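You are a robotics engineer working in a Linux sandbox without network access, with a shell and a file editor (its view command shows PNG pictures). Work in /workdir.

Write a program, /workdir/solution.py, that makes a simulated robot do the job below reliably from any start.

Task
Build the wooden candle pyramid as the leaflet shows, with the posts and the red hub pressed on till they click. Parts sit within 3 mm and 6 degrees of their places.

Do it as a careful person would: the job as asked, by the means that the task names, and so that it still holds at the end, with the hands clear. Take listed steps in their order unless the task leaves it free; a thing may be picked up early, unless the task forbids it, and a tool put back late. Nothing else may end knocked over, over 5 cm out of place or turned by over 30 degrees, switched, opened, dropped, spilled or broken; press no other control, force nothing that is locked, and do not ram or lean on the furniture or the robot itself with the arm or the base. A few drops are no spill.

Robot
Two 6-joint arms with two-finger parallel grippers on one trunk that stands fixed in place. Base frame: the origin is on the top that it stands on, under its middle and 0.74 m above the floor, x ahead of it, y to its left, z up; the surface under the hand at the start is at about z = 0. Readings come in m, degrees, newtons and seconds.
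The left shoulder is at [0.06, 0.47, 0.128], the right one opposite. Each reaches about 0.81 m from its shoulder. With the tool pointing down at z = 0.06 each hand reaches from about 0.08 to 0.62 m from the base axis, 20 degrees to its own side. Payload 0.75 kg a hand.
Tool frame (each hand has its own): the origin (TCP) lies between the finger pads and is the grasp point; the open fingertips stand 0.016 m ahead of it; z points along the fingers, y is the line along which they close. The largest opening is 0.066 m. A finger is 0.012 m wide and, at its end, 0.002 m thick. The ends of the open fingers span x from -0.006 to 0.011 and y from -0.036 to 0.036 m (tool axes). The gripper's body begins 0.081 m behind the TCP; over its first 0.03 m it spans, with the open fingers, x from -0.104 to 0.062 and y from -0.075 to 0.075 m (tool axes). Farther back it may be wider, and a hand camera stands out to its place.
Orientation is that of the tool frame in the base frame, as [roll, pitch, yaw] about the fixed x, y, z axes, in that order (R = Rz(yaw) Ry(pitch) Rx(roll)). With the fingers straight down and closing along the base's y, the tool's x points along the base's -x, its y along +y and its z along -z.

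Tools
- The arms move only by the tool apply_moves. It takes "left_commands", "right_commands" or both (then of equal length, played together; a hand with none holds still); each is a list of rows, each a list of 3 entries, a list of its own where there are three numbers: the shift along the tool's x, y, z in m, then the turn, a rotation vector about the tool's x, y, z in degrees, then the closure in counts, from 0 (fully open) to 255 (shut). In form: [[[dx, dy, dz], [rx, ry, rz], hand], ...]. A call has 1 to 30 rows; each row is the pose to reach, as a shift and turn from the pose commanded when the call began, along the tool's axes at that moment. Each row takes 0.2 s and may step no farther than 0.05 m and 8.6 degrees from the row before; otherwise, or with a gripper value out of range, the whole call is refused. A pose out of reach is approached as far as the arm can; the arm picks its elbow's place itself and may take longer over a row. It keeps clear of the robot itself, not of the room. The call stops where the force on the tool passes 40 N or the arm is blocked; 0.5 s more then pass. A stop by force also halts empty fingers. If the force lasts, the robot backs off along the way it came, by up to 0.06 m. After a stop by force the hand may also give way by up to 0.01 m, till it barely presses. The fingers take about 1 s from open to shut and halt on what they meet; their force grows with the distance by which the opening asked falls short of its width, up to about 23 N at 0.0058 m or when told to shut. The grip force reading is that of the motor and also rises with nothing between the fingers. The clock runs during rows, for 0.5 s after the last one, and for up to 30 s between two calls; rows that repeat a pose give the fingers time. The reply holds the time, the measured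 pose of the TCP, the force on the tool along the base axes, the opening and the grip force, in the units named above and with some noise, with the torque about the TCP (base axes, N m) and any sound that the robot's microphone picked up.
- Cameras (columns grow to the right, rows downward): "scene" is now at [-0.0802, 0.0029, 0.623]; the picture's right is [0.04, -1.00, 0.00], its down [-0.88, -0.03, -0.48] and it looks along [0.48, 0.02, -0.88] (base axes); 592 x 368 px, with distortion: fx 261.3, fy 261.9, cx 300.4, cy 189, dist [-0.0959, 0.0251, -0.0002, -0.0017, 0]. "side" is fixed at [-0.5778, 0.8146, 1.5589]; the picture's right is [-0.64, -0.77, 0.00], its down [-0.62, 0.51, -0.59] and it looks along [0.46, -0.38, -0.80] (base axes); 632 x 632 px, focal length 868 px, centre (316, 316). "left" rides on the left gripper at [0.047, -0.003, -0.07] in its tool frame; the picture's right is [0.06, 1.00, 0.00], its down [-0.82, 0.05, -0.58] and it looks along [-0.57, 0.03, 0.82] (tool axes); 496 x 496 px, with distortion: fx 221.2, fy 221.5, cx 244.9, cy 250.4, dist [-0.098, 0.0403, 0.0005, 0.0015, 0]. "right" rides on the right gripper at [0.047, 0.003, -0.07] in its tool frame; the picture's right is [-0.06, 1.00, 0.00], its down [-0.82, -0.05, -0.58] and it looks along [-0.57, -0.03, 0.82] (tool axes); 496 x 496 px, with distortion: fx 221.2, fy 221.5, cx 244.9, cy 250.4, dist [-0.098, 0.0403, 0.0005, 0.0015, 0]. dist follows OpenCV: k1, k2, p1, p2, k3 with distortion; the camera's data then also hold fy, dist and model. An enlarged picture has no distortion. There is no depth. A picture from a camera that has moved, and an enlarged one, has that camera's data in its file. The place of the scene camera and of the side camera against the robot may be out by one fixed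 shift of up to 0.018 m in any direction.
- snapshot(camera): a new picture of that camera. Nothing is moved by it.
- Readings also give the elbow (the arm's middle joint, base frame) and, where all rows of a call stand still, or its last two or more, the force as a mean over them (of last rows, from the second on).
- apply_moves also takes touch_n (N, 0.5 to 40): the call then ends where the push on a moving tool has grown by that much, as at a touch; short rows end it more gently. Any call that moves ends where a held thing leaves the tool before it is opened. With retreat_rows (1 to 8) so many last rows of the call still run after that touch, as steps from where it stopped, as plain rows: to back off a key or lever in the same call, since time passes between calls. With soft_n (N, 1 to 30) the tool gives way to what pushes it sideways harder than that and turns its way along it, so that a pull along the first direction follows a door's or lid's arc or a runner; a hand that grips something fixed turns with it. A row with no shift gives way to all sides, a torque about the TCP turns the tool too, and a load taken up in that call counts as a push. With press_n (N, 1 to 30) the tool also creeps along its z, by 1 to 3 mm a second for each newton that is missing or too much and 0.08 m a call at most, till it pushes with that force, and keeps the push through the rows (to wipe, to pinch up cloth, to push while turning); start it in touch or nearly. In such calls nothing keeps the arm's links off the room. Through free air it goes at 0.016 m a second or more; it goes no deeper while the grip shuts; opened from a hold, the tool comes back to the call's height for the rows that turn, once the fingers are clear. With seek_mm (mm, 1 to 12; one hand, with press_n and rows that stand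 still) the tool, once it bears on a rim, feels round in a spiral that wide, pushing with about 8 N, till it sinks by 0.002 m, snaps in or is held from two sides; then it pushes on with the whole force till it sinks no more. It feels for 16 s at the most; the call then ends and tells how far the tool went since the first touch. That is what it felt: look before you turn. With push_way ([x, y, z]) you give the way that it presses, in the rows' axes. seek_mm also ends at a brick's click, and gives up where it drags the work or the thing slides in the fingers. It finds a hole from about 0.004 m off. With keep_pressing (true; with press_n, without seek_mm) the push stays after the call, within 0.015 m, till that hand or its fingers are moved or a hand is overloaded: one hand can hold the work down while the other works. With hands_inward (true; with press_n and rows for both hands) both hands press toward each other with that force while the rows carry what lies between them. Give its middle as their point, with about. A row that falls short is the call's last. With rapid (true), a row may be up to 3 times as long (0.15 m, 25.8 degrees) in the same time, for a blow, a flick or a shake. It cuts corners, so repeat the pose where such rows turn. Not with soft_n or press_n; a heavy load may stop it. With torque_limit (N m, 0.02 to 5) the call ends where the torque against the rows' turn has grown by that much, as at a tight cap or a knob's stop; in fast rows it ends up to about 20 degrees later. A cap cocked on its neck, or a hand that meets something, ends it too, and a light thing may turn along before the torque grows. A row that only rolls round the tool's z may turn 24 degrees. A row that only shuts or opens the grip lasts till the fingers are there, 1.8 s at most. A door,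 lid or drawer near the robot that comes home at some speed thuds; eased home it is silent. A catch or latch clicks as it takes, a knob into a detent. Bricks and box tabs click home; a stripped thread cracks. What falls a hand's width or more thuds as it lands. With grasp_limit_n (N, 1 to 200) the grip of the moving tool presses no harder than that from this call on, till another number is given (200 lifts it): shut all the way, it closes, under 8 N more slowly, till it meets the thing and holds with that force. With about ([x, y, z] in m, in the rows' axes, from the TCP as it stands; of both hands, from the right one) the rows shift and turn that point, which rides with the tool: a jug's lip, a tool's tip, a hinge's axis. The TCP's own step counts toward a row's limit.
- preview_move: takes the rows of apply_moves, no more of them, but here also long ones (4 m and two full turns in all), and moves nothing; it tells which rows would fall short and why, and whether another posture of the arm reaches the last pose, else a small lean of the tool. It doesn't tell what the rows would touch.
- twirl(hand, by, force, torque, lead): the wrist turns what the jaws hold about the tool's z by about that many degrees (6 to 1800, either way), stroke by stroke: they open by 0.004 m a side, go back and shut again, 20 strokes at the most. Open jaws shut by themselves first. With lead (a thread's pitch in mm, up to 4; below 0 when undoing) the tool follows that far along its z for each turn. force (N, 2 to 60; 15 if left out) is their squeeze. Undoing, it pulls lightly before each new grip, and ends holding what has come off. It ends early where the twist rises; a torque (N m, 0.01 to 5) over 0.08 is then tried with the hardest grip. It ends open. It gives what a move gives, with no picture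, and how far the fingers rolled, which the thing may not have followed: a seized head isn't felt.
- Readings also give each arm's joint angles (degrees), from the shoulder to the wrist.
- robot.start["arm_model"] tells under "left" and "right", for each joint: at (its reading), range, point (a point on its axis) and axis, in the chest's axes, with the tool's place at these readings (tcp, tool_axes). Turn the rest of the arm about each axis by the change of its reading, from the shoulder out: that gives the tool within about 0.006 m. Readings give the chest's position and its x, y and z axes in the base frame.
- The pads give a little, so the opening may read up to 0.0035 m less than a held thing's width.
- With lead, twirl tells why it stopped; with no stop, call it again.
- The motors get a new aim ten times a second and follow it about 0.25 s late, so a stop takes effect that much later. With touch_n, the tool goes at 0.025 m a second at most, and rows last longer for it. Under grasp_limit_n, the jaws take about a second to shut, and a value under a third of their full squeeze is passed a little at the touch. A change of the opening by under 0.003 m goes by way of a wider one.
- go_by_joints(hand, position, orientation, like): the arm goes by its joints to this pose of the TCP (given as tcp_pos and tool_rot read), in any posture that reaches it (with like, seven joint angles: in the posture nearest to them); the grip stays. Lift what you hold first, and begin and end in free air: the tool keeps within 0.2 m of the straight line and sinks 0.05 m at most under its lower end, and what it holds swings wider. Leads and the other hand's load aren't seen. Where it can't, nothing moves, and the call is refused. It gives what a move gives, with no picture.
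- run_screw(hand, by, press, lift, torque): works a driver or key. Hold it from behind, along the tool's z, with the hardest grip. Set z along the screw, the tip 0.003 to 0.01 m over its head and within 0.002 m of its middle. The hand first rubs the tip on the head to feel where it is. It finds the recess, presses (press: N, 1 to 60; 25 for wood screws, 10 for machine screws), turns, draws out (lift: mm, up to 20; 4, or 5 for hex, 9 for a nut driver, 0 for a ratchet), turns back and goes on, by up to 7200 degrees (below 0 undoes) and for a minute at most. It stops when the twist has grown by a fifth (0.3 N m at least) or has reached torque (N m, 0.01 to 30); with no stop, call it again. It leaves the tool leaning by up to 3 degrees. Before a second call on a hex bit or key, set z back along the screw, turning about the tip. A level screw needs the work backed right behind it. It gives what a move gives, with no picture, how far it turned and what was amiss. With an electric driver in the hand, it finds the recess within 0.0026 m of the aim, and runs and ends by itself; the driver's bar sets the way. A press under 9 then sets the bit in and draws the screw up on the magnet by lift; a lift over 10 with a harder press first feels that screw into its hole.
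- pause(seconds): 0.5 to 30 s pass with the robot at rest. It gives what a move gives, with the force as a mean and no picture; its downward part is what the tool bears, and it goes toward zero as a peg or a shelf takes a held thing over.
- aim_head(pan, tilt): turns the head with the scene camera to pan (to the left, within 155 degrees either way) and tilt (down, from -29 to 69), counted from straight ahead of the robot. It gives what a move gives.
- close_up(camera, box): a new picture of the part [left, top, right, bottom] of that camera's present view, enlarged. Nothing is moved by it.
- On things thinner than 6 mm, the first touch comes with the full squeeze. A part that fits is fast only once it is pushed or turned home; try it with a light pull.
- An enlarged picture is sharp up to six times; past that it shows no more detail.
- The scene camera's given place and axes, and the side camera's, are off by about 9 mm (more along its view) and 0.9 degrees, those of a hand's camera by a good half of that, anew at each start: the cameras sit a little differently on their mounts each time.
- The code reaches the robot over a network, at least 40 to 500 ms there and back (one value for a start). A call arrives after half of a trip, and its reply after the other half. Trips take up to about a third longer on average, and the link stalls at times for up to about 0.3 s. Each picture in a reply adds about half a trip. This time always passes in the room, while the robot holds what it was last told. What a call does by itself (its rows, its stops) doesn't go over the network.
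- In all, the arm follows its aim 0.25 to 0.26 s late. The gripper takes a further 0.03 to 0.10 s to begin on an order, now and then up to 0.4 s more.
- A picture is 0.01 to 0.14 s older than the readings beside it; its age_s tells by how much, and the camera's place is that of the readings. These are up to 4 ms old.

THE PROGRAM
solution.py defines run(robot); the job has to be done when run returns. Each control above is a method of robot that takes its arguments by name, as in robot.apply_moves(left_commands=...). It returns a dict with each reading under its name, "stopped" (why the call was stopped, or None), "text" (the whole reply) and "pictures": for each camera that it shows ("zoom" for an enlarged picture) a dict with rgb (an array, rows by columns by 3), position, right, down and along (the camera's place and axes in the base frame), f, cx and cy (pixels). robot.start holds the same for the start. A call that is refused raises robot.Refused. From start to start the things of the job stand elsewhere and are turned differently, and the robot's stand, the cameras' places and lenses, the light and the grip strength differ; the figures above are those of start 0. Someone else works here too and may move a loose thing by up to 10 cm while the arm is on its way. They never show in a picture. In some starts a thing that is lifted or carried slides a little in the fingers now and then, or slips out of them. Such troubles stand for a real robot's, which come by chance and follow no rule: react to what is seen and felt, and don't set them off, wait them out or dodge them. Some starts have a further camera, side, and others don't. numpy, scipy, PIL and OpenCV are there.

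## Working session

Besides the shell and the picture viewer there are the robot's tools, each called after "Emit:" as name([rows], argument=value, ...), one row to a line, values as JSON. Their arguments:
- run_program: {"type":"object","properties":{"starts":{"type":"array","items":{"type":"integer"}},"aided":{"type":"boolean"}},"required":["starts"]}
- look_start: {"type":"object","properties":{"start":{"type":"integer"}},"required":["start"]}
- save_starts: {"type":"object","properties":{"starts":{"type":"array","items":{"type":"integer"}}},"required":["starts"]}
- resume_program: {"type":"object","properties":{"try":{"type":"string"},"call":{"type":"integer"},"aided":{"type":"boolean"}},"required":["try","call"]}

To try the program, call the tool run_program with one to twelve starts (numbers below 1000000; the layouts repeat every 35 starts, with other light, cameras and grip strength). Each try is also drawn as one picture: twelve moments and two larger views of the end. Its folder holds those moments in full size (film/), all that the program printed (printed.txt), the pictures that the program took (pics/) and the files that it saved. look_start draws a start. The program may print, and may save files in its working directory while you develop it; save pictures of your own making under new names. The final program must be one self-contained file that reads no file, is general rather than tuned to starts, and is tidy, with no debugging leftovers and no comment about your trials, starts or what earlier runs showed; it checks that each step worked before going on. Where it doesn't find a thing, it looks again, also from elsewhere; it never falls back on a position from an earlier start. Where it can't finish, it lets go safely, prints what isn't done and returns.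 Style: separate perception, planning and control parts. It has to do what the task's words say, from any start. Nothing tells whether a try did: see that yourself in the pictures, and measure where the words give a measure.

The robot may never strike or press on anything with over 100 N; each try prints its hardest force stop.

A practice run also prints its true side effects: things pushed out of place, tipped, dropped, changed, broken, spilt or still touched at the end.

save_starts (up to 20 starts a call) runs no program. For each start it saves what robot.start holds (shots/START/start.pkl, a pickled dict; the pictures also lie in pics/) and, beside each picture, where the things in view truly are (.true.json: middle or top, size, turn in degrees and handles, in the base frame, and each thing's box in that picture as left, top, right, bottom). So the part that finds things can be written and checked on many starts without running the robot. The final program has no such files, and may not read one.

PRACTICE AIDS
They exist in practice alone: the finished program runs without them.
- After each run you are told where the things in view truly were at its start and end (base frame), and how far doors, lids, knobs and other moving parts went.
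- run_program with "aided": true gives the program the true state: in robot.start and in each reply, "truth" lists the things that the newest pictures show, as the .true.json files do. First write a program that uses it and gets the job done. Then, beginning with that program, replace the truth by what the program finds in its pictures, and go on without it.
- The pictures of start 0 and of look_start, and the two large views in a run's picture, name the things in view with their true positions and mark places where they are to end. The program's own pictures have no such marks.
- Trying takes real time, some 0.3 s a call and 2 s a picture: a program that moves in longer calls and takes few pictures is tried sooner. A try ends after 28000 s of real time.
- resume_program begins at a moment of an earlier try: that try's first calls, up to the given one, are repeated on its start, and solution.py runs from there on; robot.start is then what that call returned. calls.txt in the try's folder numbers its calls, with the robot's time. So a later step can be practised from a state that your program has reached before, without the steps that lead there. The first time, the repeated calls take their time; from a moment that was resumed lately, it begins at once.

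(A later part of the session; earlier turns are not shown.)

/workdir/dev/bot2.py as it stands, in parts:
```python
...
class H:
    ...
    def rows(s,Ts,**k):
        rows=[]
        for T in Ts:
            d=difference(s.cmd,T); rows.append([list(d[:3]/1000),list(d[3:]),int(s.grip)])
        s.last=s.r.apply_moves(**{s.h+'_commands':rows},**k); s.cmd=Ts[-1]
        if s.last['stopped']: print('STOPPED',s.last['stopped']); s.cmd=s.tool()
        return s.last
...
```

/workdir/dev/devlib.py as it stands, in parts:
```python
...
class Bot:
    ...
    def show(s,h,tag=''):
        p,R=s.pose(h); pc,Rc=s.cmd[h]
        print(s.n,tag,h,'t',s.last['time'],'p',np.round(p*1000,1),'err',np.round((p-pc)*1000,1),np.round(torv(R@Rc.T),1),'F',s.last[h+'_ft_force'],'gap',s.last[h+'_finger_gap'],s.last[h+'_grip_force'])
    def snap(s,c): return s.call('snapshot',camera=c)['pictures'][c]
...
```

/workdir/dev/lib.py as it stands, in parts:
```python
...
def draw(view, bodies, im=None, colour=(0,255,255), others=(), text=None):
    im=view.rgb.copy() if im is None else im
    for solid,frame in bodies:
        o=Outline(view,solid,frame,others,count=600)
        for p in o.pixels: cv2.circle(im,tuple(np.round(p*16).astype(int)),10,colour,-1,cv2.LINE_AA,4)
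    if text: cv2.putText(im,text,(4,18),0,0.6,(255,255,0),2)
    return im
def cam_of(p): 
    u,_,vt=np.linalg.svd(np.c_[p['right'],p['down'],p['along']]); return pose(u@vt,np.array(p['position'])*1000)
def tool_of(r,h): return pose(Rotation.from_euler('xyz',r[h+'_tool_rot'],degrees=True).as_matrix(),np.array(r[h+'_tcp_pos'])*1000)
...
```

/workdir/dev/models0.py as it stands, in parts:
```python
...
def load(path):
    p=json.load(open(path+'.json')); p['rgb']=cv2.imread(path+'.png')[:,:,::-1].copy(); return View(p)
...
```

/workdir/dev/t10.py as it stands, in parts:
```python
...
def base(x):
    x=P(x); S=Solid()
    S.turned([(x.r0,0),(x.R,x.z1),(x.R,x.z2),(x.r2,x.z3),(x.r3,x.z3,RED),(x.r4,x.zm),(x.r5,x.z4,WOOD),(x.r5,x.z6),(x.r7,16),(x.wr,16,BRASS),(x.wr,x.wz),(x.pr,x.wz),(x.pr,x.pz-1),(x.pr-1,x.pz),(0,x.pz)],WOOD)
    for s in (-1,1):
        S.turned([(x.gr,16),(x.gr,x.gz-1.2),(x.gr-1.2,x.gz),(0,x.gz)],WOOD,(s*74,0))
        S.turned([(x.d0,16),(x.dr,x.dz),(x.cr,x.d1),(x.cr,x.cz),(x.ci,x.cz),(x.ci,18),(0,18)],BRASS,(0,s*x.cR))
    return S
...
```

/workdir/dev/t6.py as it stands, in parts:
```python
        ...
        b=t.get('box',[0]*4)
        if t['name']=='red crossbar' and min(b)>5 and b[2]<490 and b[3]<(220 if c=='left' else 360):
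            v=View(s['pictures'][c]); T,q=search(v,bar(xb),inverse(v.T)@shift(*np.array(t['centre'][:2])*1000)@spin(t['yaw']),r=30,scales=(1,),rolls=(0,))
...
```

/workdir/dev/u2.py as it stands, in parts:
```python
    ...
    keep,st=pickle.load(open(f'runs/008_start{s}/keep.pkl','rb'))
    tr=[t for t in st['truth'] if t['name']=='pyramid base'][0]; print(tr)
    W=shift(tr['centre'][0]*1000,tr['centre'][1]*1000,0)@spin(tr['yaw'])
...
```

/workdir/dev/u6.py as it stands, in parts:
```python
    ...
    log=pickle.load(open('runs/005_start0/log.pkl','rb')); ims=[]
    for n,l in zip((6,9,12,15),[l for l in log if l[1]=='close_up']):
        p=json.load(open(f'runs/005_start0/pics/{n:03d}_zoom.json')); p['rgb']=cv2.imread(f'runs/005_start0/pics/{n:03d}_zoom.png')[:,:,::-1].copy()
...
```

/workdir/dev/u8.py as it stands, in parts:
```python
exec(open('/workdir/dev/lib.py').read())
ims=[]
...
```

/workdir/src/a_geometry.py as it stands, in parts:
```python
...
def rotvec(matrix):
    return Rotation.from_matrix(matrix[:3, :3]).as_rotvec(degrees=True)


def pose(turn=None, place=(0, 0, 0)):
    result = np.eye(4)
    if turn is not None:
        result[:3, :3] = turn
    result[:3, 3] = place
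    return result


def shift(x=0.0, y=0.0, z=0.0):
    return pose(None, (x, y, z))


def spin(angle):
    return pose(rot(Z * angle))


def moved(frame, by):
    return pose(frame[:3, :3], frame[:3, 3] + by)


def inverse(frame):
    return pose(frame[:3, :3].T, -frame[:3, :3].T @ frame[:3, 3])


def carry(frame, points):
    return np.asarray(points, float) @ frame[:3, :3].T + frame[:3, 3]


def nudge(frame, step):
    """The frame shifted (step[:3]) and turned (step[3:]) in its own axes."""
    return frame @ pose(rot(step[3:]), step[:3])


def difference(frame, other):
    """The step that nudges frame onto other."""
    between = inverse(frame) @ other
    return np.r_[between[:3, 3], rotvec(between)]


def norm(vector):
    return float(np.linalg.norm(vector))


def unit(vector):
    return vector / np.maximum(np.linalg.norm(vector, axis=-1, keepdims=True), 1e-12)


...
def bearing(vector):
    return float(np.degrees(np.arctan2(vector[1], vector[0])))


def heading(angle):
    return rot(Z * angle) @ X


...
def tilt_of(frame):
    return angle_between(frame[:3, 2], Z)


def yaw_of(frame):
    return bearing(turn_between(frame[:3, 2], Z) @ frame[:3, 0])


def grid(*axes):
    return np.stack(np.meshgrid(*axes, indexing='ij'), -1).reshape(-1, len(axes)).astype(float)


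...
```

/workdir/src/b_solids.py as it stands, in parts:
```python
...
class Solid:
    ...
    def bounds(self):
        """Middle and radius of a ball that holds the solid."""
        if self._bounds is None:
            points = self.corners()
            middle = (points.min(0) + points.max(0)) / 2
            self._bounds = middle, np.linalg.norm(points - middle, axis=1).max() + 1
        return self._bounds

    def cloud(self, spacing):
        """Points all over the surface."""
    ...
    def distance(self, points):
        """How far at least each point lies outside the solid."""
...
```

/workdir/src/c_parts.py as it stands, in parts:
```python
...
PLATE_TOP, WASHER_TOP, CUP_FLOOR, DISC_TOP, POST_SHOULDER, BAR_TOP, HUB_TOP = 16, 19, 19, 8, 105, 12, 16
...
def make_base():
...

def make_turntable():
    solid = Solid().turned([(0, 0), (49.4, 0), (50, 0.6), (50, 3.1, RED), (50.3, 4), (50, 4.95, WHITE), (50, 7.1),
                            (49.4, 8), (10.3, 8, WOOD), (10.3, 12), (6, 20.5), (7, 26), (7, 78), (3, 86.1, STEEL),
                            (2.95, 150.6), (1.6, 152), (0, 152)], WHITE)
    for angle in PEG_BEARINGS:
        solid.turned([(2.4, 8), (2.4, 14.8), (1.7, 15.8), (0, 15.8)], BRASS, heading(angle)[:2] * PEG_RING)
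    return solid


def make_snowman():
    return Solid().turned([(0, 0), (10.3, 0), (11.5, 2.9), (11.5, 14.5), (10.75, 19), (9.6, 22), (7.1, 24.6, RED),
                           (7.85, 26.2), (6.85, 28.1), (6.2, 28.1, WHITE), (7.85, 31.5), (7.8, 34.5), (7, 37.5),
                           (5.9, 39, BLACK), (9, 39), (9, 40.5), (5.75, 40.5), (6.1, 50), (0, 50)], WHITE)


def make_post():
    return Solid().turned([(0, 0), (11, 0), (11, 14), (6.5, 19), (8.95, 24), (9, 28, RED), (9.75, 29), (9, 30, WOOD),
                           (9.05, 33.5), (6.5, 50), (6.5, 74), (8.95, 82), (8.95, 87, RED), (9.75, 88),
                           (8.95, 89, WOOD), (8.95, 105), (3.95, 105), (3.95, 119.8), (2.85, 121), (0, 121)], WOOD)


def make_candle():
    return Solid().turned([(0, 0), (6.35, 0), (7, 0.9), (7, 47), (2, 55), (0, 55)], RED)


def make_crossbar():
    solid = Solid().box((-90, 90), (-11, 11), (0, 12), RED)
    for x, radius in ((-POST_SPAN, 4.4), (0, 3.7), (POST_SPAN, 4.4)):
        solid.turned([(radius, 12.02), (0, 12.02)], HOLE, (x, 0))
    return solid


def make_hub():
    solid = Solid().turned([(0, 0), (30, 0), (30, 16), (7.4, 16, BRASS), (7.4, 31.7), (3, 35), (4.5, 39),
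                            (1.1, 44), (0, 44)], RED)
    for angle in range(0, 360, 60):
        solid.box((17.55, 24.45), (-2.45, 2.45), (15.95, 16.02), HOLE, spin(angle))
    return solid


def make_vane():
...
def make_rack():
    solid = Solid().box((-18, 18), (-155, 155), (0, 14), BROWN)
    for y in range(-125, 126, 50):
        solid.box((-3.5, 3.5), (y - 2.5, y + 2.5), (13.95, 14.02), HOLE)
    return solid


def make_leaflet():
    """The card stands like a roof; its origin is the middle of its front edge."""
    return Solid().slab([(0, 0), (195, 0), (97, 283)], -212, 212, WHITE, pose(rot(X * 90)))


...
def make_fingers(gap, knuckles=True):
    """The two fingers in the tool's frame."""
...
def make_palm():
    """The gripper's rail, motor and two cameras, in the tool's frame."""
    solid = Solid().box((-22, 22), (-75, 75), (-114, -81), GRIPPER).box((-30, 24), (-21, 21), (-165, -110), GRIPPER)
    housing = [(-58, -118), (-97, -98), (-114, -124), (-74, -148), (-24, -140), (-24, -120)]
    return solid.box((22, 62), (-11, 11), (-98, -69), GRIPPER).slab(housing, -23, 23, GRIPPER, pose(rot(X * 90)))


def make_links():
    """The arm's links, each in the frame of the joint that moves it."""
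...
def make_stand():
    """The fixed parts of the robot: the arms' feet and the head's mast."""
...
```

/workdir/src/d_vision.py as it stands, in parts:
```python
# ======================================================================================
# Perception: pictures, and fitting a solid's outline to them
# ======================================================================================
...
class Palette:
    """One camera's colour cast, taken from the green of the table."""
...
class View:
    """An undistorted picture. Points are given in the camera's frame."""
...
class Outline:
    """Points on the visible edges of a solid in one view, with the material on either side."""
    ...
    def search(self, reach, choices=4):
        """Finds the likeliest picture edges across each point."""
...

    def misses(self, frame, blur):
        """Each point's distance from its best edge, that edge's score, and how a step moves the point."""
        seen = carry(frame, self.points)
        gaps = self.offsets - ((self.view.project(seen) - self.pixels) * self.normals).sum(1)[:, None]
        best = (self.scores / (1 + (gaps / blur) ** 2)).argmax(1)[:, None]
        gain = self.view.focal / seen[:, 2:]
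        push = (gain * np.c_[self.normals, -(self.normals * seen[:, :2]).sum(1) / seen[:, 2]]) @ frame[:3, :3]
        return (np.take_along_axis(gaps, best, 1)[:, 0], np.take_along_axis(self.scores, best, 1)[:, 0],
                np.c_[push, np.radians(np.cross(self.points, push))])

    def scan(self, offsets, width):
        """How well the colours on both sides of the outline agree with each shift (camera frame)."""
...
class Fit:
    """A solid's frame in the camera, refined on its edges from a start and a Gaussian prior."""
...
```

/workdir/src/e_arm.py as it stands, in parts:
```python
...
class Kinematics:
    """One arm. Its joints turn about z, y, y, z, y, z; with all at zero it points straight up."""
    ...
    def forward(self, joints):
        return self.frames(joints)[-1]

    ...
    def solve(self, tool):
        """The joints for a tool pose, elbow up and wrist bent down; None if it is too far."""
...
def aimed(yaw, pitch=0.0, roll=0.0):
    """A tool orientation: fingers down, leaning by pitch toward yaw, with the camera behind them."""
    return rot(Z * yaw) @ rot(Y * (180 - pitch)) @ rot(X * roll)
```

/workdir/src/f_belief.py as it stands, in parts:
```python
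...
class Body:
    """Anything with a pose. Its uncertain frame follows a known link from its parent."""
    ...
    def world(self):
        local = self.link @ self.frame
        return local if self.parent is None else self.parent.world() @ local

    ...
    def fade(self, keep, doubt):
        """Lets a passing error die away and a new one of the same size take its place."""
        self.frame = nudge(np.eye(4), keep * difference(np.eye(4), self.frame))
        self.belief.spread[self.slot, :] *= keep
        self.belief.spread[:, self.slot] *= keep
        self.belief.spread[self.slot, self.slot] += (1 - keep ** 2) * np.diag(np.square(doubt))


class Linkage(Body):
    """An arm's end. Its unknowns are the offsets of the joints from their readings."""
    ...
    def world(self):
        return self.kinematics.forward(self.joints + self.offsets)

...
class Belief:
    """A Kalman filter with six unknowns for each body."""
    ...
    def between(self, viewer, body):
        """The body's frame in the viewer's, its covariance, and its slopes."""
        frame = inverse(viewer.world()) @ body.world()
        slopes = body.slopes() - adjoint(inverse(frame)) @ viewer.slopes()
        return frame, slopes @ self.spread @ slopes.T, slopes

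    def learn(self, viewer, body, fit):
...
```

View /workdir/pics/a.png

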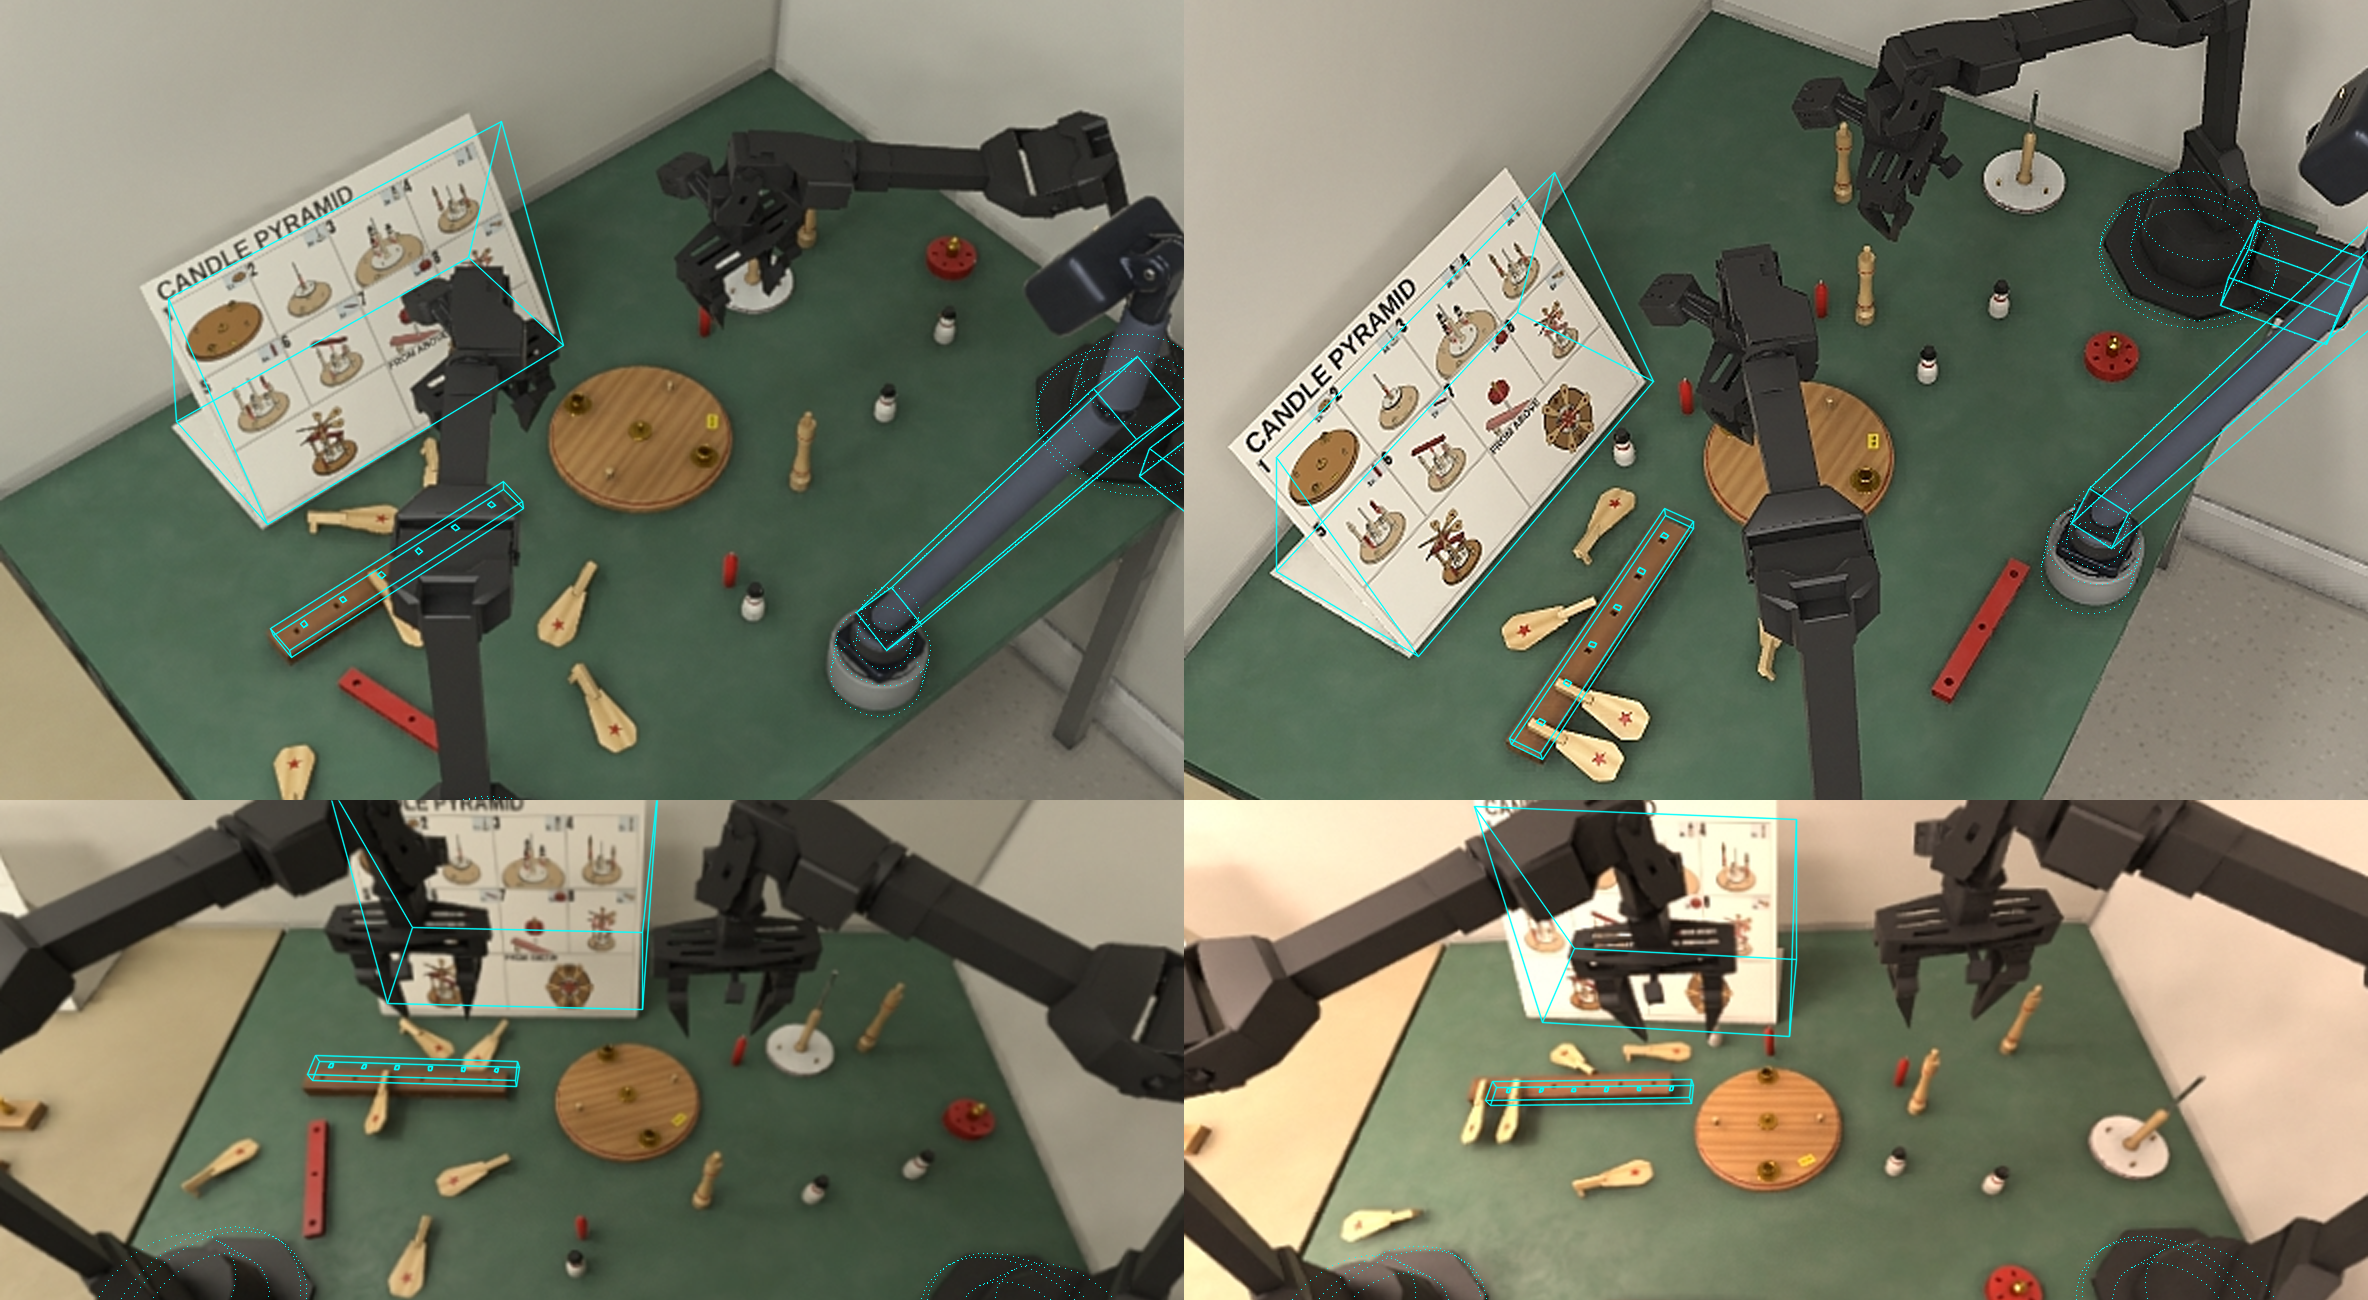

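```bash
cd /workdir; export OMP_NUM_THREADS=1; sed -i 's/(97, 283)/(150, 272)/; s/The card stands like a roof/The card leans back/' src/c_parts.py
cat >> src/c_parts.py <<'E'


class Kind:
    """A sort of thing. It looks the same after a turn by its period; a period of 0 means it is round."""

    def __init__(self, name, solid, period):
        self.name, self.solid, self.period = name, solid, period
        self.cloud = solid.cloud(8)


BASE, RACK, LEAFLET = Kind('base', make_base(), 180), Kind('rack', make_rack(), 180), Kind('leaflet', make_leaflet(), 360)
TURNTABLE = Kind('turntable', make_turntable(), 120)
SNOWMAN = Kind('snowman', make_snowman(), 0)
POST = Kind('post', make_post(), 0)
CANDLE = Kind('candle', make_candle(), 0)
CROSSBAR = Kind('crossbar', make_crossbar(), 180)
HUB = Kind('hub', make_hub(), 60)
VANE = Kind('vane', make_vane(), 360)
PALM, LINKS, STAND = make_palm(), make_links(), make_stand()
E
cat > src/g_eyes.py <<'E'


# ======================================================================================
# Perception: taking pictures and measuring known things in them
# ======================================================================================

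def camera_frame(picture):
    left, _, right = np.linalg.svd(np.c_[picture['right'], picture['down'], picture['along']])
    return pose(left @ right, 1000 * np.array(picture['position']))


class Camera(Body):
    def __init__(self, belief, name, picture):
        super().__init__(belief)
        self.name, self.palette = name, Palette(picture['rgb'])
        self.size = np.array(picture['rgb'].shape[1::-1])
        self.lens = np.array([[picture['f'], 0, picture['cx']], [0, picture.get('fy', picture['f']), picture['cy']], [0, 0, 1]])
        self.distortion = np.array(picture.get('dist', np.zeros(5)), float)

    def box_round(self, points, margin):
        """The part of the picture, in its proportions, that shows these points of the world."""
        seen = carry(inverse(self.world()), points)
        seen = np.c_[np.clip(seen[:, :2] / seen[:, 2:].clip(10), -1.3, 1.3), np.ones(len(seen))]
        pixels = cv2.projectPoints(seen, np.zeros(3), np.zeros(3), self.lens, self.distortion)[0][:, 0]
        low, high = np.clip(pixels.min(0) - margin, 0, self.size), np.clip(pixels.max(0) + margin, 0, self.size)
        size = self.size * np.clip(((high - low) / self.size).max(), 1 / 6, 1)
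        corner = np.clip((low + high - size) / 2, 0, self.size - size)
        return [int(value) for value in (*corner, *(corner + size))]


class Eyes:
    """Measures things with the cameras and corrects the belief."""

    def __init__(self, rig, things):
        self.rig, self.belief, self.things = rig, rig.belief, things

    def take(self, camera, box):
        picture = self.rig.call('close_up', camera=camera.name, box=box)['pictures']['zoom']
        if camera.name in self.rig.hands:
            self.rig.hands[camera.name].follow(camera_frame(picture) @ inverse(camera.link))
        else:
            camera.link = camera_frame(picture)
        return View(picture, camera.palette)

    def frame(self, camera, bodies, slack=0):
        """A close-up of these things, with room for the doubt about them."""
        points = np.vstack([carry(body.world(), body.kind.cloud) for body in bodies])
        for body in bodies:
            frame, spread, _ = self.belief.between(camera, body)
            slack = max(slack, 2.5 * np.sqrt(np.diag(spread)[:3].max()) * camera.lens[0, 0] / norm(frame[:3, 3]))
        return self.take(camera, camera.box_round(points, 8 + slack))

    def others(self, camera, body=None):
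        """All else that may show or hide something, in the camera's frame."""
        shapes = [(thing.kind.solid, thing.world()) for thing in self.things if thing is not body]
        for hand in self.rig.hands.values():
            shapes += hand.shapes()[:1] if hand.camera is camera else hand.shapes()
        eye = inverse(camera.world())
        return [(solid, eye @ frame) for solid, frame in shapes + [(STAND, np.eye(4))]]

    def fit(self, camera, view, body, turning=False):
        prior, spread, _ = self.belief.between(camera, body)
        spread = spread + Belief.MODEL_ERROR
        sight = (view, body.kind.solid, self.others(camera, body))
        best = Fit([sight], prior, spread)
        start = best_shift(sight, prior, spread)
        if norm(start[:3, 3] - best.frame[:3, 3]) > 1.5:
            best = max(best, Fit([sight], prior, spread, start), key=Fit.merit)
        if turning:
            starts = [best.frame @ spin(angle) for angle in np.arange(0, body.kind.period, 7.5) - body.kind.period / 2]
            start = max(starts, key=lambda start: Outline(*sight[:2], start, sight[2]).search(4).agreement())
            best = Fit([sight], prior @ spin(difference(prior, start)[5]), spread, start, Fit.ROUNDS[1:])
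        return best

    def measure(self, camera, view, body, turning=False):
        """Fits the thing near where it is believed to be; tells whether it was there."""
        fit = self.fit(camera, view, body, turning)
        if not fit.trusted():
            return False
        if turning:
            body.frame = body.frame @ spin(difference(self.belief.between(camera, body)[0], fit.frame)[5])
        self.belief.learn(camera, body, fit)
        return True

    def look(self, camera, *bodies):
        view = self.frame(camera, bodies)
        return [self.measure(camera, view, body) for body in bodies]

    def find_mount(self, hand):
        """Finds where the camera sits on the hand from the fingers, seen at two openings."""
        sights = []
        for gap in (26, 56):
            hand.set_gap(gap)
            view = self.take(hand.camera, [int(side) for side in hand.camera.size.take([0, 1, 0, 1]) * (0.22, 0.2, 0.78, 0.76)])
            sights.append((view, make_fingers(hand.gap, False), ()))
        prior = start = inverse(hand.camera.link)
        for reach, step, width in ((18, 2, 6), (2, 0.5, 3)):
            offsets = grid(*[np.arange(-reach, reach + step, step)] * 3)
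            scores = sum(Outline(view, solid, start).scan(offsets, width) for view, solid, _ in sights)
            start = moved(start, offsets[scores.argmax()])
        fit = Fit(sights, prior, np.diag(np.square([7, 7, 7, 0.6, 0.6, 0.6])), start)
        if fit.support > 0.45:
            hand.camera.put(hand, prior @ inverse(fit.frame), (0.15, 0.15, 0.2, 0.1, 0.1, 0.1))
        return fit.support > 0.45


def best_shift(sight, frame, spread):
    """The frame, shifted within its doubt to where the colours along the outline agree best."""
    view, solid, others = sight
    outline = Outline(view, solid, frame, others)
    sizes, axes = np.linalg.eigh(frame[:3, :3] @ spread[:3, :3] @ frame[:3, :3].T)
    middle, radius = solid.bounds()
    middle = carry(frame, middle)
    across = np.maximum(np.linalg.norm(np.cross(axes.T, unit(middle)), axis=1), radius / norm(middle))
    stride = max(1.5 * outline.scale, (np.sqrt(sizes.clip(0)) * across).max() / 6)
    counts = (3 * np.sqrt(sizes.clip(0)) * across / stride).astype(int)
    offsets = grid(*(np.arange(-count, count + 1) for count in counts)) * (stride / across) @ axes.T
    return moved(frame, offsets[outline.scan(offsets, max(2, stride / outline.scale)).argmax()])
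E
python3 - <<'E'
p='src/d_vision.py'; s=open(p).read()
s=s.replace('''    def misses(self, frame, blur):''','''    def agreement(self):
        return float((self.scores / (1 + (self.offsets / 2.5) ** 2)).max(1).mean()) if len(self.points) else 0.0

    def misses(self, frame, blur):''')
s+='''
    def merit(self):
        return self.support * self.count / (self.count + 10) - 0.002 * self.surprise ** 2

    def trusted(self):
        return self.support > 0.5 and self.count >= 14 and self.surprise < 7
'''
open(p,'w').write(s)
E
cat > src/h_space.py <<'E'


# ======================================================================================
# Planning: free space, and routes through it
# ======================================================================================

PALM_CLOUD = PALM.cloud(10)
LINK_CLOUDS = [link.cloud(22) for link in LINKS]


@functools.lru_cache(32)
def hand_cloud(gap):
    """Points on the gripper, and the room that each should keep."""
    tips, whole = make_fingers(gap, False).cloud(4), make_fingers(gap).cloud(9)
    points = np.vstack([tips, whole[whole[:, 2] < -30.5], PALM_CLOUD])
    return points, np.interp(points[:, 2], (-90, -30, 10), (7, 4, 1))


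class Space:
    """What one arm must keep clear of, with its fingers at a gap and perhaps a load in them."""

    def __init__(self, kinematics, shapes, walls, gap, load=np.zeros((0, 3))):
        self.kinematics, self.walls = kinematics, walls
        points, margins = hand_cloud(round(gap))
        self.tool_points = np.vstack([points, load])
        self.margins = np.r_[margins, np.ones(len(load)), np.full(sum(map(len, LINK_CLOUDS[1:])), 12)]
        self.shapes = [(solid, inverse(frame), carry(frame, solid.bounds()[0])) for solid, frame in shapes]

    def room(self, joints, enough=25):
        """The least spare room of the arm in this posture; below 0 it does not fit."""
        if joints is None or (joints < JOINT_RANGE[:, 0]).any() or (joints > JOINT_RANGE[:, 1]).any():
            return -np.inf
        frames = self.kinematics.frames(joints)
        tool = carry(frames[-1], self.tool_points)
        points = np.vstack([tool] + [carry(frame, cloud) for frame, cloud in zip(frames[1:], LINK_CLOUDS[1:])])
        free = np.minimum(points[:, 2], np.minimum(self.walls[0] - points[:, 0], points[:, 1] - self.walls[1]))
        least = min(enough, (free - self.margins).min())
        own = [(solid, inverse(frame), carry(frame, solid.bounds()[0])) for solid, frame in zip(LINKS[:3], frames)]
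        squares = (points ** 2).sum(1)
        for shapes, count in ((self.shapes, len(points)), (own, len(tool))):
            for solid, inward, middle in shapes:
                reach = solid.bounds()[1] + max(least, 0) + 12
                near = np.flatnonzero(squares[:count] - 2 * points[:count] @ middle + middle @ middle < reach ** 2)
                if len(near):
                    least = min(least, (solid.distance(carry(inward, points[near])) - self.margins[near]).min())
        return least

    def room_at(self, *tools, enough=25):
        """The least room at these tool poses."""
        for tool in tools:
            enough = self.room(self.kinematics.solve(tool), enough)
            if enough < 0:
                break
        return enough

    def room_along(self, tool, way, enough=25):
        """The least room on a straight way from this pose."""
        return self.room_at(*(moved(tool, way * share) for share in np.linspace(0, 1, int(norm(way) / 12) + 2)), enough=enough)

    def route(self, start, goal, margin=14):
        """Postures from start to goal, joined by straight lines of the joints; None if there are none."""
        ends = [(self.kinematics.forward(joints)[:3, 3], self.room(joints)) for joints in (start, goal)]

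        def clear(first, second):
            count = int(joint_travel(second - first) / 14) + 2
            for share in np.arange(1, count) * 0.618034 % 1:
                joints = first + (second - first) * share
                place = self.kinematics.forward(joints)[:3, 3]
                need = min(margin, *(min(room, 8) - 1 + 0.1 * norm(place - end) for end, room in ends))
                if self.room(joints, need) < need:
                    return False
            return True

        if clear(start, goal):
            return [goal]
        leaving = [via for via in self.detours(start, goal) if self.room(via) >= margin and clear(start, via)][:12]
        arriving = [via for via in self.detours(goal, start) if self.room(via) >= margin and clear(via, goal)][:12]
        ways = [[first, second, goal] for first in [start] + leaving for second in [goal] + arriving]
        for way in sorted(ways[1:], key=lambda way: sum(map(joint_travel, np.diff([start] + way, axis=0)))):
            if clear(*way[:2]):
                return [joints for joints in way[:2] if joints is not start and joints is not goal] + [goal]
        return None

    def detours(self, joints, other):
        """Postures above and behind this one, and on the way to the other."""
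        tool = self.kinematics.forward(joints)
        inward = -heading(joints[0])
        ways = [Z * 40, Z * 90, Z * 150, Z * 50 + inward * 50, Z * 100 + inward * 100, Z * 90 - inward * 90, -60 * tool[:3, 2]]
        vias = [self.kinematics.solve(moved(tool, way)) for way in ways]
        for lean, bend in ((0, 70), (-12, 85), (10, 45), (-10, 55)):
            vias += [np.array([joints[0], lean, bend, 0, 70, twist]) for twist in (joints[5], other[5])]
        return [via for via in vias if via is not None]


def joint_travel(change):
    """Roughly how far the gripper's points move for this change of the joints."""
    return norm(change * (9, 9, 6, 3.5, 3.5, 2))
E
cat > src/i_control.py <<'E'


# ======================================================================================
# Control: the link to the robot, and the hands
# ======================================================================================

class Setback(Exception):
    """A step did not go as planned."""


class Rig:
    """Every call goes through here, so that the belief follows the readings."""

    def __init__(self, robot):
        self.robot, self.belief, self.reading = robot, Belief(), robot.start
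        self.hands = {name: Hand(self, name) for name in SIDES}
        picture = robot.start['pictures']['scene']
        mast = Body(self.belief).put(None, np.eye(4), (8, 8, 8, 0.1, 0.1, 0.1))
        self.head = Camera(self.belief, 'scene', picture).put(mast, np.eye(4), (6, 6, 9, 1, 1, 1))
        self.head.link = camera_frame(picture)

    def call(self, name, **arguments):
        reply = getattr(self.robot, name)(**arguments)
        if 'left_tcp_pos' in reply:
            self.reading = reply
            for hand in self.hands.values():
                hand.follow(hand.read_pose())
        return reply


class Hand(Body):
    """One gripper. Poses given to it are true ones; it allows for offsets, sag and friction."""

    FULL_GAP = 66
    WANDER = (0.5, 0.5, 0.5, 0.2, 0.2, 0.2)
    FRICTION = np.array([0.08, 0.72, 0.52, 0.15, 0.2, 0.12])

    def __init__(self, rig, name):
        super().__init__(rig.belief)
        self.rig, self.name, self.kinematics = rig, name, Kinematics(SIDES[name])
        self.arm = Linkage(rig.belief, self.kinematics)
        self.put(self.arm, np.eye(4), self.WANDER)
        self.link = shift(0.9, 0.2, 0.9)
        self.follow(self.read_pose())
        picture = rig.reading['pictures'][name]
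        self.camera = Camera(rig.belief, name, picture).put(self, np.eye(4), (5, 5, 5, 0.5, 0.5, 0.5))
        self.camera.link = inverse(self.read_pose()) @ camera_frame(picture)
        self.sag, self.drag = np.array([0, 0.9, 0.35, 0, 0.1, 0]), np.zeros(6)
        self.order, self.closure, self.load = None, 0, None

    def read(self, what):
        return np.array(self.rig.reading[f'{self.name}_{what}'], float)

    def read_pose(self):
        return pose(Rotation.from_euler('xyz', self.read('tool_rot'), degrees=True).as_matrix(), 1000 * self.read('tcp_pos'))

    @property
    def gap(self):
        return round(1000 * float(self.read('finger_gap')), 1)

    def follow(self, read_pose):
        joints = self.kinematics.solve(read_pose)
        if joints is not None:
            self.fade(np.exp(-max(np.abs(joints - self.arm.joints).max() - 0.2, 0) / 25), self.WANDER)
            self.arm.joints = joints

    def joints(self):
        """The posture in which an ideal arm would hold the tool where this one does."""
        return self.kinematics.solve(self.world())

    def shapes(self):
        tool = self.world()
        frames = self.kinematics.frames(self.arm.joints + self.arm.offsets)
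        return [(make_fingers(round(2 * self.gap) / 2), tool), (PALM, tool), *zip(LINKS, frames)]

    def take_over(self):
        """Makes the commanded pose a known one: the present. Only in free air."""
        self.order = self.kinematics.forward(self.arm.joints - self.sag)
        self.rig.call('go_by_joints', hand=self.name, position=list(self.order[:3, 3] / 1000),
                      orientation=list(Rotation.from_matrix(self.order[:3, :3]).as_euler('xyz', degrees=True)),
                      like=list(self.read('joint angles')))

    def send(self, orders, **options):
        """Plays commanded poses, as the motors read them."""
        for first in range(0, len(orders), 30):
            steps = [difference(self.order, order) for order in orders[first:first + 30]]
            rows = [[list(step[:3] / 1000), list(step[3:]), self.closure] for step in steps]
            reply = self.rig.call('apply_moves', **{f'{self.name}_commands': rows}, **options)
            self.order = self.read_pose() if reply['stopped'] else orders[first + len(rows) - 1]
            if reply['stopped']:
                break
        return reply

    def orders_for(self, tools):
        """Commanded poses that lead the true tool through these poses."""
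        orders, last = [], self.arm.joints
        for tool in tools:
            joints = self.kinematics.solve(tool @ inverse(self.link @ self.frame))
            if joints is None:
                raise Setback('a pose is out of reach')
            joints = joints - self.arm.offsets
            self.drag = np.clip(self.drag + (joints - last) / 0.12, -1, 1)
            orders.append(self.kinematics.forward(joints - self.sag + self.FRICTION * self.drag))
            last = joints
        return orders

    def play(self, tools, rest=1, **options):
        orders = [self.order]
        for order in self.orders_for(tools):
            step = difference(orders[-1], order)
            count = int(max(norm(step[:3]) / 48, norm(step[3:]) / 8.3)) + 1
            orders += [nudge(orders[-1], step * (k + 1) / count) for k in range(count)]
        return self.send(orders[1:] + orders[-1:] * rest, **options)

    def move(self, tools):
        """Goes through these poses in free air, and learns from where it comes to rest."""
        before = self.arm.joints
        reply = self.play(tools)
        if reply['stopped']:
            raise Setback(f'the {self.name} arm was stopped: {reply["stopped"]}')
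        sag = self.arm.joints - self.kinematics.solve(self.order) + self.FRICTION * self.drag
        self.sag = self.sag + np.where(np.abs(self.arm.joints - before) > 1, 0.6, 0.3) * np.clip(sag - self.sag, -1, 1)

    def line(self, tool, stride):
        start = self.world()
        step = difference(start, tool)
        count = int(max(norm(step[:3]), 4 * norm(step[3:])) / stride) + 1
        return [nudge(start, step * (k + 1) / count) for k in range(count)]

    def glide(self, tool, stride=12):
        self.move(self.line(tool, stride))

    def travel(self, postures):
        """Follows a route, easing in and out of each leg."""
        tools, last = [], self.joints()
        for joints in postures:
            count = int(max(joint_travel(joints - last) / 30, np.abs(joints - last).max() / 6)) + 2
            shares = np.arange(1, count + 1) / count
            tools += [self.kinematics.forward(last + (joints - last) * share)
                      for share in shares - 0.06 * np.sin(2 * np.pi * shares)]
            last = joints
        self.move(tools)

    def set_gap(self, gap, **options):
        self.closure = int(np.clip(round(255 * (1 - gap / self.FULL_GAP)), 0, 255))
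        return self.send([self.order] * (2 + int(abs(gap - self.gap) / 12)), **options)
E
cat > dev/exp.py <<'E'
"""experiment harness: aided start, real perception/control"""
exec(open('/workdir/dev/lib.py').read())
KINDS={'pyramid base':BASE,'turntable':TURNTABLE,'wooden snowman':SNOWMAN,'small red candle':CANDLE,'red crossbar':CROSSBAR,'wooden vane':VANE,'turned post':POST}
LOG=open('log.txt','w'); MOVES=[]
def log(*a): print(*a,file=LOG,flush=True)
def truth_frame(t):
    c=np.array(t['centre'])*1000; k=KINDS[t['name']]
    if k is VANE:
        R=rot(Z*t['yaw'])@(rot(Y*t['tilt']) if t['tilt']<15 else rot(X*-33))
        return pose(R,c-R@[46,0,3])
    return shift(c[0],c[1],c[2]-t['size'][2]*500)@spin(t['yaw'])
_fit=Eyes.fit; NFIT=[0]
def fit_logged(self,camera,view,body,turning=False):
    prior=self.belief.between(camera,body)[0]; t=time.time(); f=_fit(self,camera,view,body,turning); NFIT[0]+=1
    log(f'  fit {NFIT[0]} {camera.name} {body.kind.name} sup {f.support:.2f} n {f.count:.0f} sur {f.surprise:.1f}',difference(prior,f.frame),f'{time.time()-t:.1f}s')
    os.makedirs('fits',exist_ok=True)
    cv2.imwrite(f'fits/{NFIT[0]:03d}.jpg',draw(view,[(body.kind.solid,f.frame)],others=self.others(camera,body),text=f'{NFIT[0]} {body.kind.name} {f.support:.2f}')[:,:,::-1])
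    return f
Eyes.fit=fit_logged
_call=Rig.call; NCALL=[0]
def call_logged(self,name,**k):
    before={h:x.arm.joints for h,x in self.hands.items()}; r=_call(self,name,**k); NCALL[0]+=1
    if name=='apply_moves':
        h='left' if 'left_commands' in k else 'right'; x=self.hands[h]
        MOVES.append(dict(h=h,n=NCALL[0],before=before[h],after=x.arm.joints,orders=[x.kinematics.solve(nudge(x.order,np.r_[np.array(w[0])*1000,w[1]])) for w in k[h+'_commands']],F=r[h+'_ft_force'],t=r['time']))
        extra=[l for l in r['text'].split('\n') if not l.startswith(('left','right','time','chest','head'))]
        if extra: log('  TEXT',NCALL[0],extra)
    return r
Rig.call=call_logged
class Exp:
    def __init__(s,robot,extra=()):
        s.rig=Rig(robot); s.things=[]; s.eyes=Eyes(s.rig,s.things); s.walls=(780,-600); s.L,s.R=s.rig.hands['left'],s.rig.hands['right']
        for t in robot.start['truth']:
            k=KINDS[t['name']]; s.add(k,truth_frame(t),(1.5,1.5,.1,.05,.05,2) if k is not VANE else (3,3,1,3,3,3))
        for k,f in extra: s.add(k,f,(8,8,.1,.05,.05,3))
        s.base=s.all(BASE)[0]
    def add(s,k,f,d):
        b=Body(s.rig.belief,k).put(None,f,d); s.things.append(b); return b
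    def all(s,k): return [t for t in s.things if t.kind is k]
    def space(s,hand,gap=None,skip=(),load=True):
        sh=[(t.kind.solid,t.world()) for t in s.things if t not in skip and t is not hand.load]+[(STAND,np.eye(4))]
        sh+=[x for h in s.rig.hands.values() if h is not hand for x in h.shapes()]
        pts=carry(hand.load.frame,hand.load.kind.cloud) if load and hand.load else np.zeros((0,3))
        return Space(hand.kinematics,sh,s.walls,hand.gap if gap is None else gap,pts)
    def go(s,hand,tool):
        t=time.time(); sp=s.space(hand); q=hand.kinematics.solve(tool); way=sp.route(hand.joints(),q)
        log('go',hand.name,tool[:3,3],q,'room',round(sp.room(hand.joints()),1),round(sp.room(q),1),'vias',way and len(way),f'{time.time()-t:.1f}s')
        hand.travel(way); s.err(hand,tool)
    def err(s,hand,tool,tag=''):
        w=hand.world(); log('  at',NCALL[0],tag,w[:3,3]-tool[:3,3],rotvec(w[:3,:3]@tool[:3,:3].T),'F',hand.read('ft_force'),'gap',hand.gap,hand.read('grip_force'),'sag',hand.sag)
    def park(s,hand): s.go(hand,pose(aimed(-12*SIDES[hand.name],10),(350,420*SIDES[hand.name],235)))
    def setup(s):
        for h in (s.L,s.R): h.take_over(); s.park(h); log('mount',s.eyes.find_mount(h),difference(np.eye(4),h.camera.frame))
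    def calibrate(s,h):
        b=s.base.world()[:3,3]; a=bearing(b-h.kinematics.shoulder)
        for dy,p,d in((45,15,150),(0,35,200),(-45,15,150)):
            s.go(h,pose(aimed(a+dy,p),b-heading(a+dy)*d*.75+Z*170)); s.eyes.look(h.camera,s.base); log('offsets',h.arm.offsets)
    def truth(s,name=None):
        for t in s.rig.reading.get('truth',[]):
            if name in t['name']: log('  TRUTH',t['name'],np.array(t['centre'])*1000,t['yaw'],t['tilt'])
    def scene(s,pts,m=10): return s.eyes.take(s.rig.head,s.rig.head.box_round(np.atleast_2d(pts),m))
    def shot(s,name,bodies,cam=None):
        cam=cam or s.rig.head; v=s.eyes.frame(cam,bodies,15); cv2.imwrite(f'shot_{name}.jpg',v.rgb[:,:,::-1])
    def done(s): pickle.dump(MOVES,open('moves.pkl','wb'))
    def best(s,hand,tools,ways,gap,skip=()):
        sp=s.space(hand,gap,skip,False); out=[]
        for T in tools:
            q=hand.kinematics.solve(T); r=min(sp.room_along(T,w(T),8) for w in ways)
            if r>0: out.append((r-.03*abs(q[3])-.015*abs(q[5])-.1*max(0,40-q[2])-.1*max(0,40-q[4]),T))
        log('  options',len(out),'of',len(tools)); return max(out,key=lambda o:o[0])[1]
    def pick(s,hand,part,tools,gap,hover=45,force=None):
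        T=s.best(hand,tools,[lambda T:-hover*T[:3,2],lambda T:Z*30],gap); grip=inverse(part.world())@T
        hand.set_gap(gap); s.go(hand,T@shift(z=-hover)); s.eyes.look(hand.camera,part)
        def target():
            W=part.world()@grip
            return pose(T[:3,:3],W[:3,3]) if part.kind not in(VANE,CROSSBAR) else W
        hand.glide(target()@shift(z=-18)); s.err(hand,target()@shift(z=-18),'near'); s.eyes.look(hand.camera,part)
        hand.glide(target(),6); s.err(hand,target(),'grasp')
        hand.set_gap(0,**({} if force is None else dict(grasp_limit_n=force))); s.err(hand,target(),'closed')
        part.put(hand,inverse(hand.world())@part.world(),(1.2,1,1.2,2,3,2),np.eye(4)); hand.load=part
        hand.glide(moved(hand.world(),Z*35),8); s.err(hand,hand.world(),'lifted'); s.eyes.look(hand.camera,part)
        log('  in hand',difference(np.eye(4),inverse(part.frame)),'tilt',tilt_of(part.world()))
    def release(s,hand,parent,gap,way=None):
        part=hand.load; hand.set_gap(gap); s.err(hand,hand.world(),'opened')
        part.put(parent,inverse(parent.world())@part.world() if parent else part.world(),(1.5,1.5,3,3,3,3)); hand.load=None
        hand.glide(moved(hand.world(),-45*hand.world()[:3,2] if way is None else way),10); s.eyes.look(hand.camera,part); log('  placed',difference(np.eye(4),part.frame)); s.truth(part.kind.name)
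    def align(s,hand,parent,seat,above,tol=.5,turn=1.2,n=5):
        """seat: frame in parent; bring the load's origin `above` mm over it"""
        part=hand.load
        def target():
            S=parent.world()@seat
            if part.kind not in (VANE,CROSSBAR): S=S@spin(yaw_of(inverse(S)@part.world()))
            return moved(S,Z*above)@inverse(part.frame)
        for i in range(n):
            hand.glide(target(),6)
            if i<2: s.eyes.look(hand.camera,part,parent)
            e=difference(target()@part.frame,part.world()); log('  align',NCALL[0],i,e,'sd',np.sqrt(np.diag(s.rig.belief.between(parent,part)[1])))
            if i>0 and norm(e[:2])<tol and norm(e[3:5])<turn: break
            hand.glide(moved(target(),Z*14),14)
        return target
    def push(s,hand,parent,seat,depths,target,above):
        part=hand.load; T=target()
        for d in depths:
            r=hand.play(hand.line(moved(T,Z*(d-above)),3))
            e=difference(parent.world()@seat,part.world()); log('  push',NCALL[0],d,'->',e[:3],round(tilt_of(part.world()),1),'F',hand.read('ft_force'),hand.gap,r['stopped'])
def upright(part,z,pitch,depth=4): 
    return [moved(pose(aimed(y,pitch)),carry(part.world(),Z*z))@shift(-1,0,-depth) for y in range(-180,180,10)]
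def places(hand,S,yaws=range(-180,180,10)): return [S@spin(y)@inverse(hand.load.frame) for y in yaws]
E
cat > solution.py <<'E'
exec(open('/workdir/dev/exp.py').read())
def run(robot):
    e=Exp(robot,[(LEAFLET,shift(578,172)),(RACK,shift(418,305)),(HUB,shift(372,-495))]); R=e.R
    try:
        e.setup(); e.calibrate(R); log(e.rig.reading.keys()); e.eyes.look(e.rig.head,e.base)
        t=e.all(TURNTABLE)[0]
        e.pick(R,t,upright(t,62,30),40)
        seat=shift(z=WASHER_TOP); S=e.base.world()@seat
        T=e.best(R,places(R,S),[lambda T:Z*50,lambda T:-45*T[:3,2]],40)
        e.go(R,moved(T,Z*45)); e.eyes.look(R.camera,t,e.base)
        tg=e.align(R,e.base,seat,17); e.eyes.look(e.rig.head,e.base,t); log(difference(S,t.world()))
        e.push(R,e.base,seat,(12,7,3,0,-3),tg,17); e.shot('turntable',[t])
        e.release(R,e.base,40)
    finally: e.done()
E
```

```text
(no output)
```

Emit:
run_program(starts=[0], aided=true)

```text
start 0: the program crashed; ended at 70 s after 29 calls; force stops 0; side effects: pyramid turntable is still touched; picture: runs/011_start0/film.png
truly, at the start (base frame, m): pyramid base middle [0.394, -0.011, 0.016], turned -68.0 degrees; turntable middle [0.498, -0.279, 0.076], turned -177.0 degrees; wooden snowman middle [0.282, -0.396, 0.025], turned 106.0 degrees; wooden snowman middle [0.134, 0.05, 0.025], turned 170.0 degrees; wooden snowman middle [0.241, -0.255, 0.025], turned -145.0 degrees; small red candle middle [0.472, -0.178, 0.028], turned -52.0 degrees; small red candle middle [0.179, 0.044, 0.028], turned -81.0 degrees; red crossbar middle [0.255, 0.41, 0.006], turned -165.0 degrees; wooden vane middle [0.266, 0.544, 0.006], turned -34.0 degrees; wooden vane middle [0.145, 0.254, 0.006], turned 170.0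 degrees; wooden vane middle [0.369, 0.343, 0.02], turned -180.0 degrees; wooden vane middle [0.266, 0.196, 0.006], turned 114.0 degrees; wooden vane middle [0.503, 0.31, 0.006], turned -126.0 degrees; wooden vane middle [0.494, 0.209, 0.006], turned 152.0 degrees; turned post middle [0.231, -0.109, 0.061], turned -92.0 degrees; turned post middle [0.508, -0.381, 0.061], turned -85.0 degrees
truly, at the end (base frame, m): pyramid base middle [0.394, -0.011, 0.016], turned -68.0 degrees; turntable middle [0.497, -0.278, 0.109], turned -177.0 degrees; wooden snowman middle [0.282, -0.396, 0.025], turned 106.0 degrees; wooden snowman middle [0.134, 0.05, 0.025], turned 170.0 degrees; wooden snowman middle [0.241, -0.255, 0.025], turned -145.0 degrees; small red candle middle [0.472, -0.178, 0.028], turned -52.0 degrees; small red candle middle [0.179, 0.044, 0.028], turned -81.0 degrees; red crossbar middle [0.255, 0.41, 0.006], turned -165.0 degrees; wooden vane middle [0.266, 0.544, 0.006], turned -34.0 degrees; wooden vane middle [0.145, 0.254, 0.006], turned 170.0 degrees; wooden vane middle [0.369, 0.343, 0.02], turned -180.0 degrees; wooden vane middle [0.266, 0.196, 0.006], turned 114.0 degrees; wooden vane middle [0.503, 0.31, 0.006], turned -126.0 degrees; wooden vane middle [0.494, 0.209, 0.006], turned 152.0 degrees; turned post middle [0.231, -0.109, 0.061], turned -92.0 degrees; turned post middle [0.508, -0.381, 0.061], turned -85.0 degrees
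Traceback (most recent call last):
  File "solution.py", line 10, in run
    e.go(R,moved(T,Z*45)); e.eyes.look(R.camera,t,e.base)
    ~~~~^^^^^^^^^^^^^^^^^
  File "<string>", line 48, in go
  File "/workdir/src/i_control.py", line 136, in travel
    for joints in postures:
                  ^^^^^^^^
TypeError: 'NoneType' object is not iterable
```

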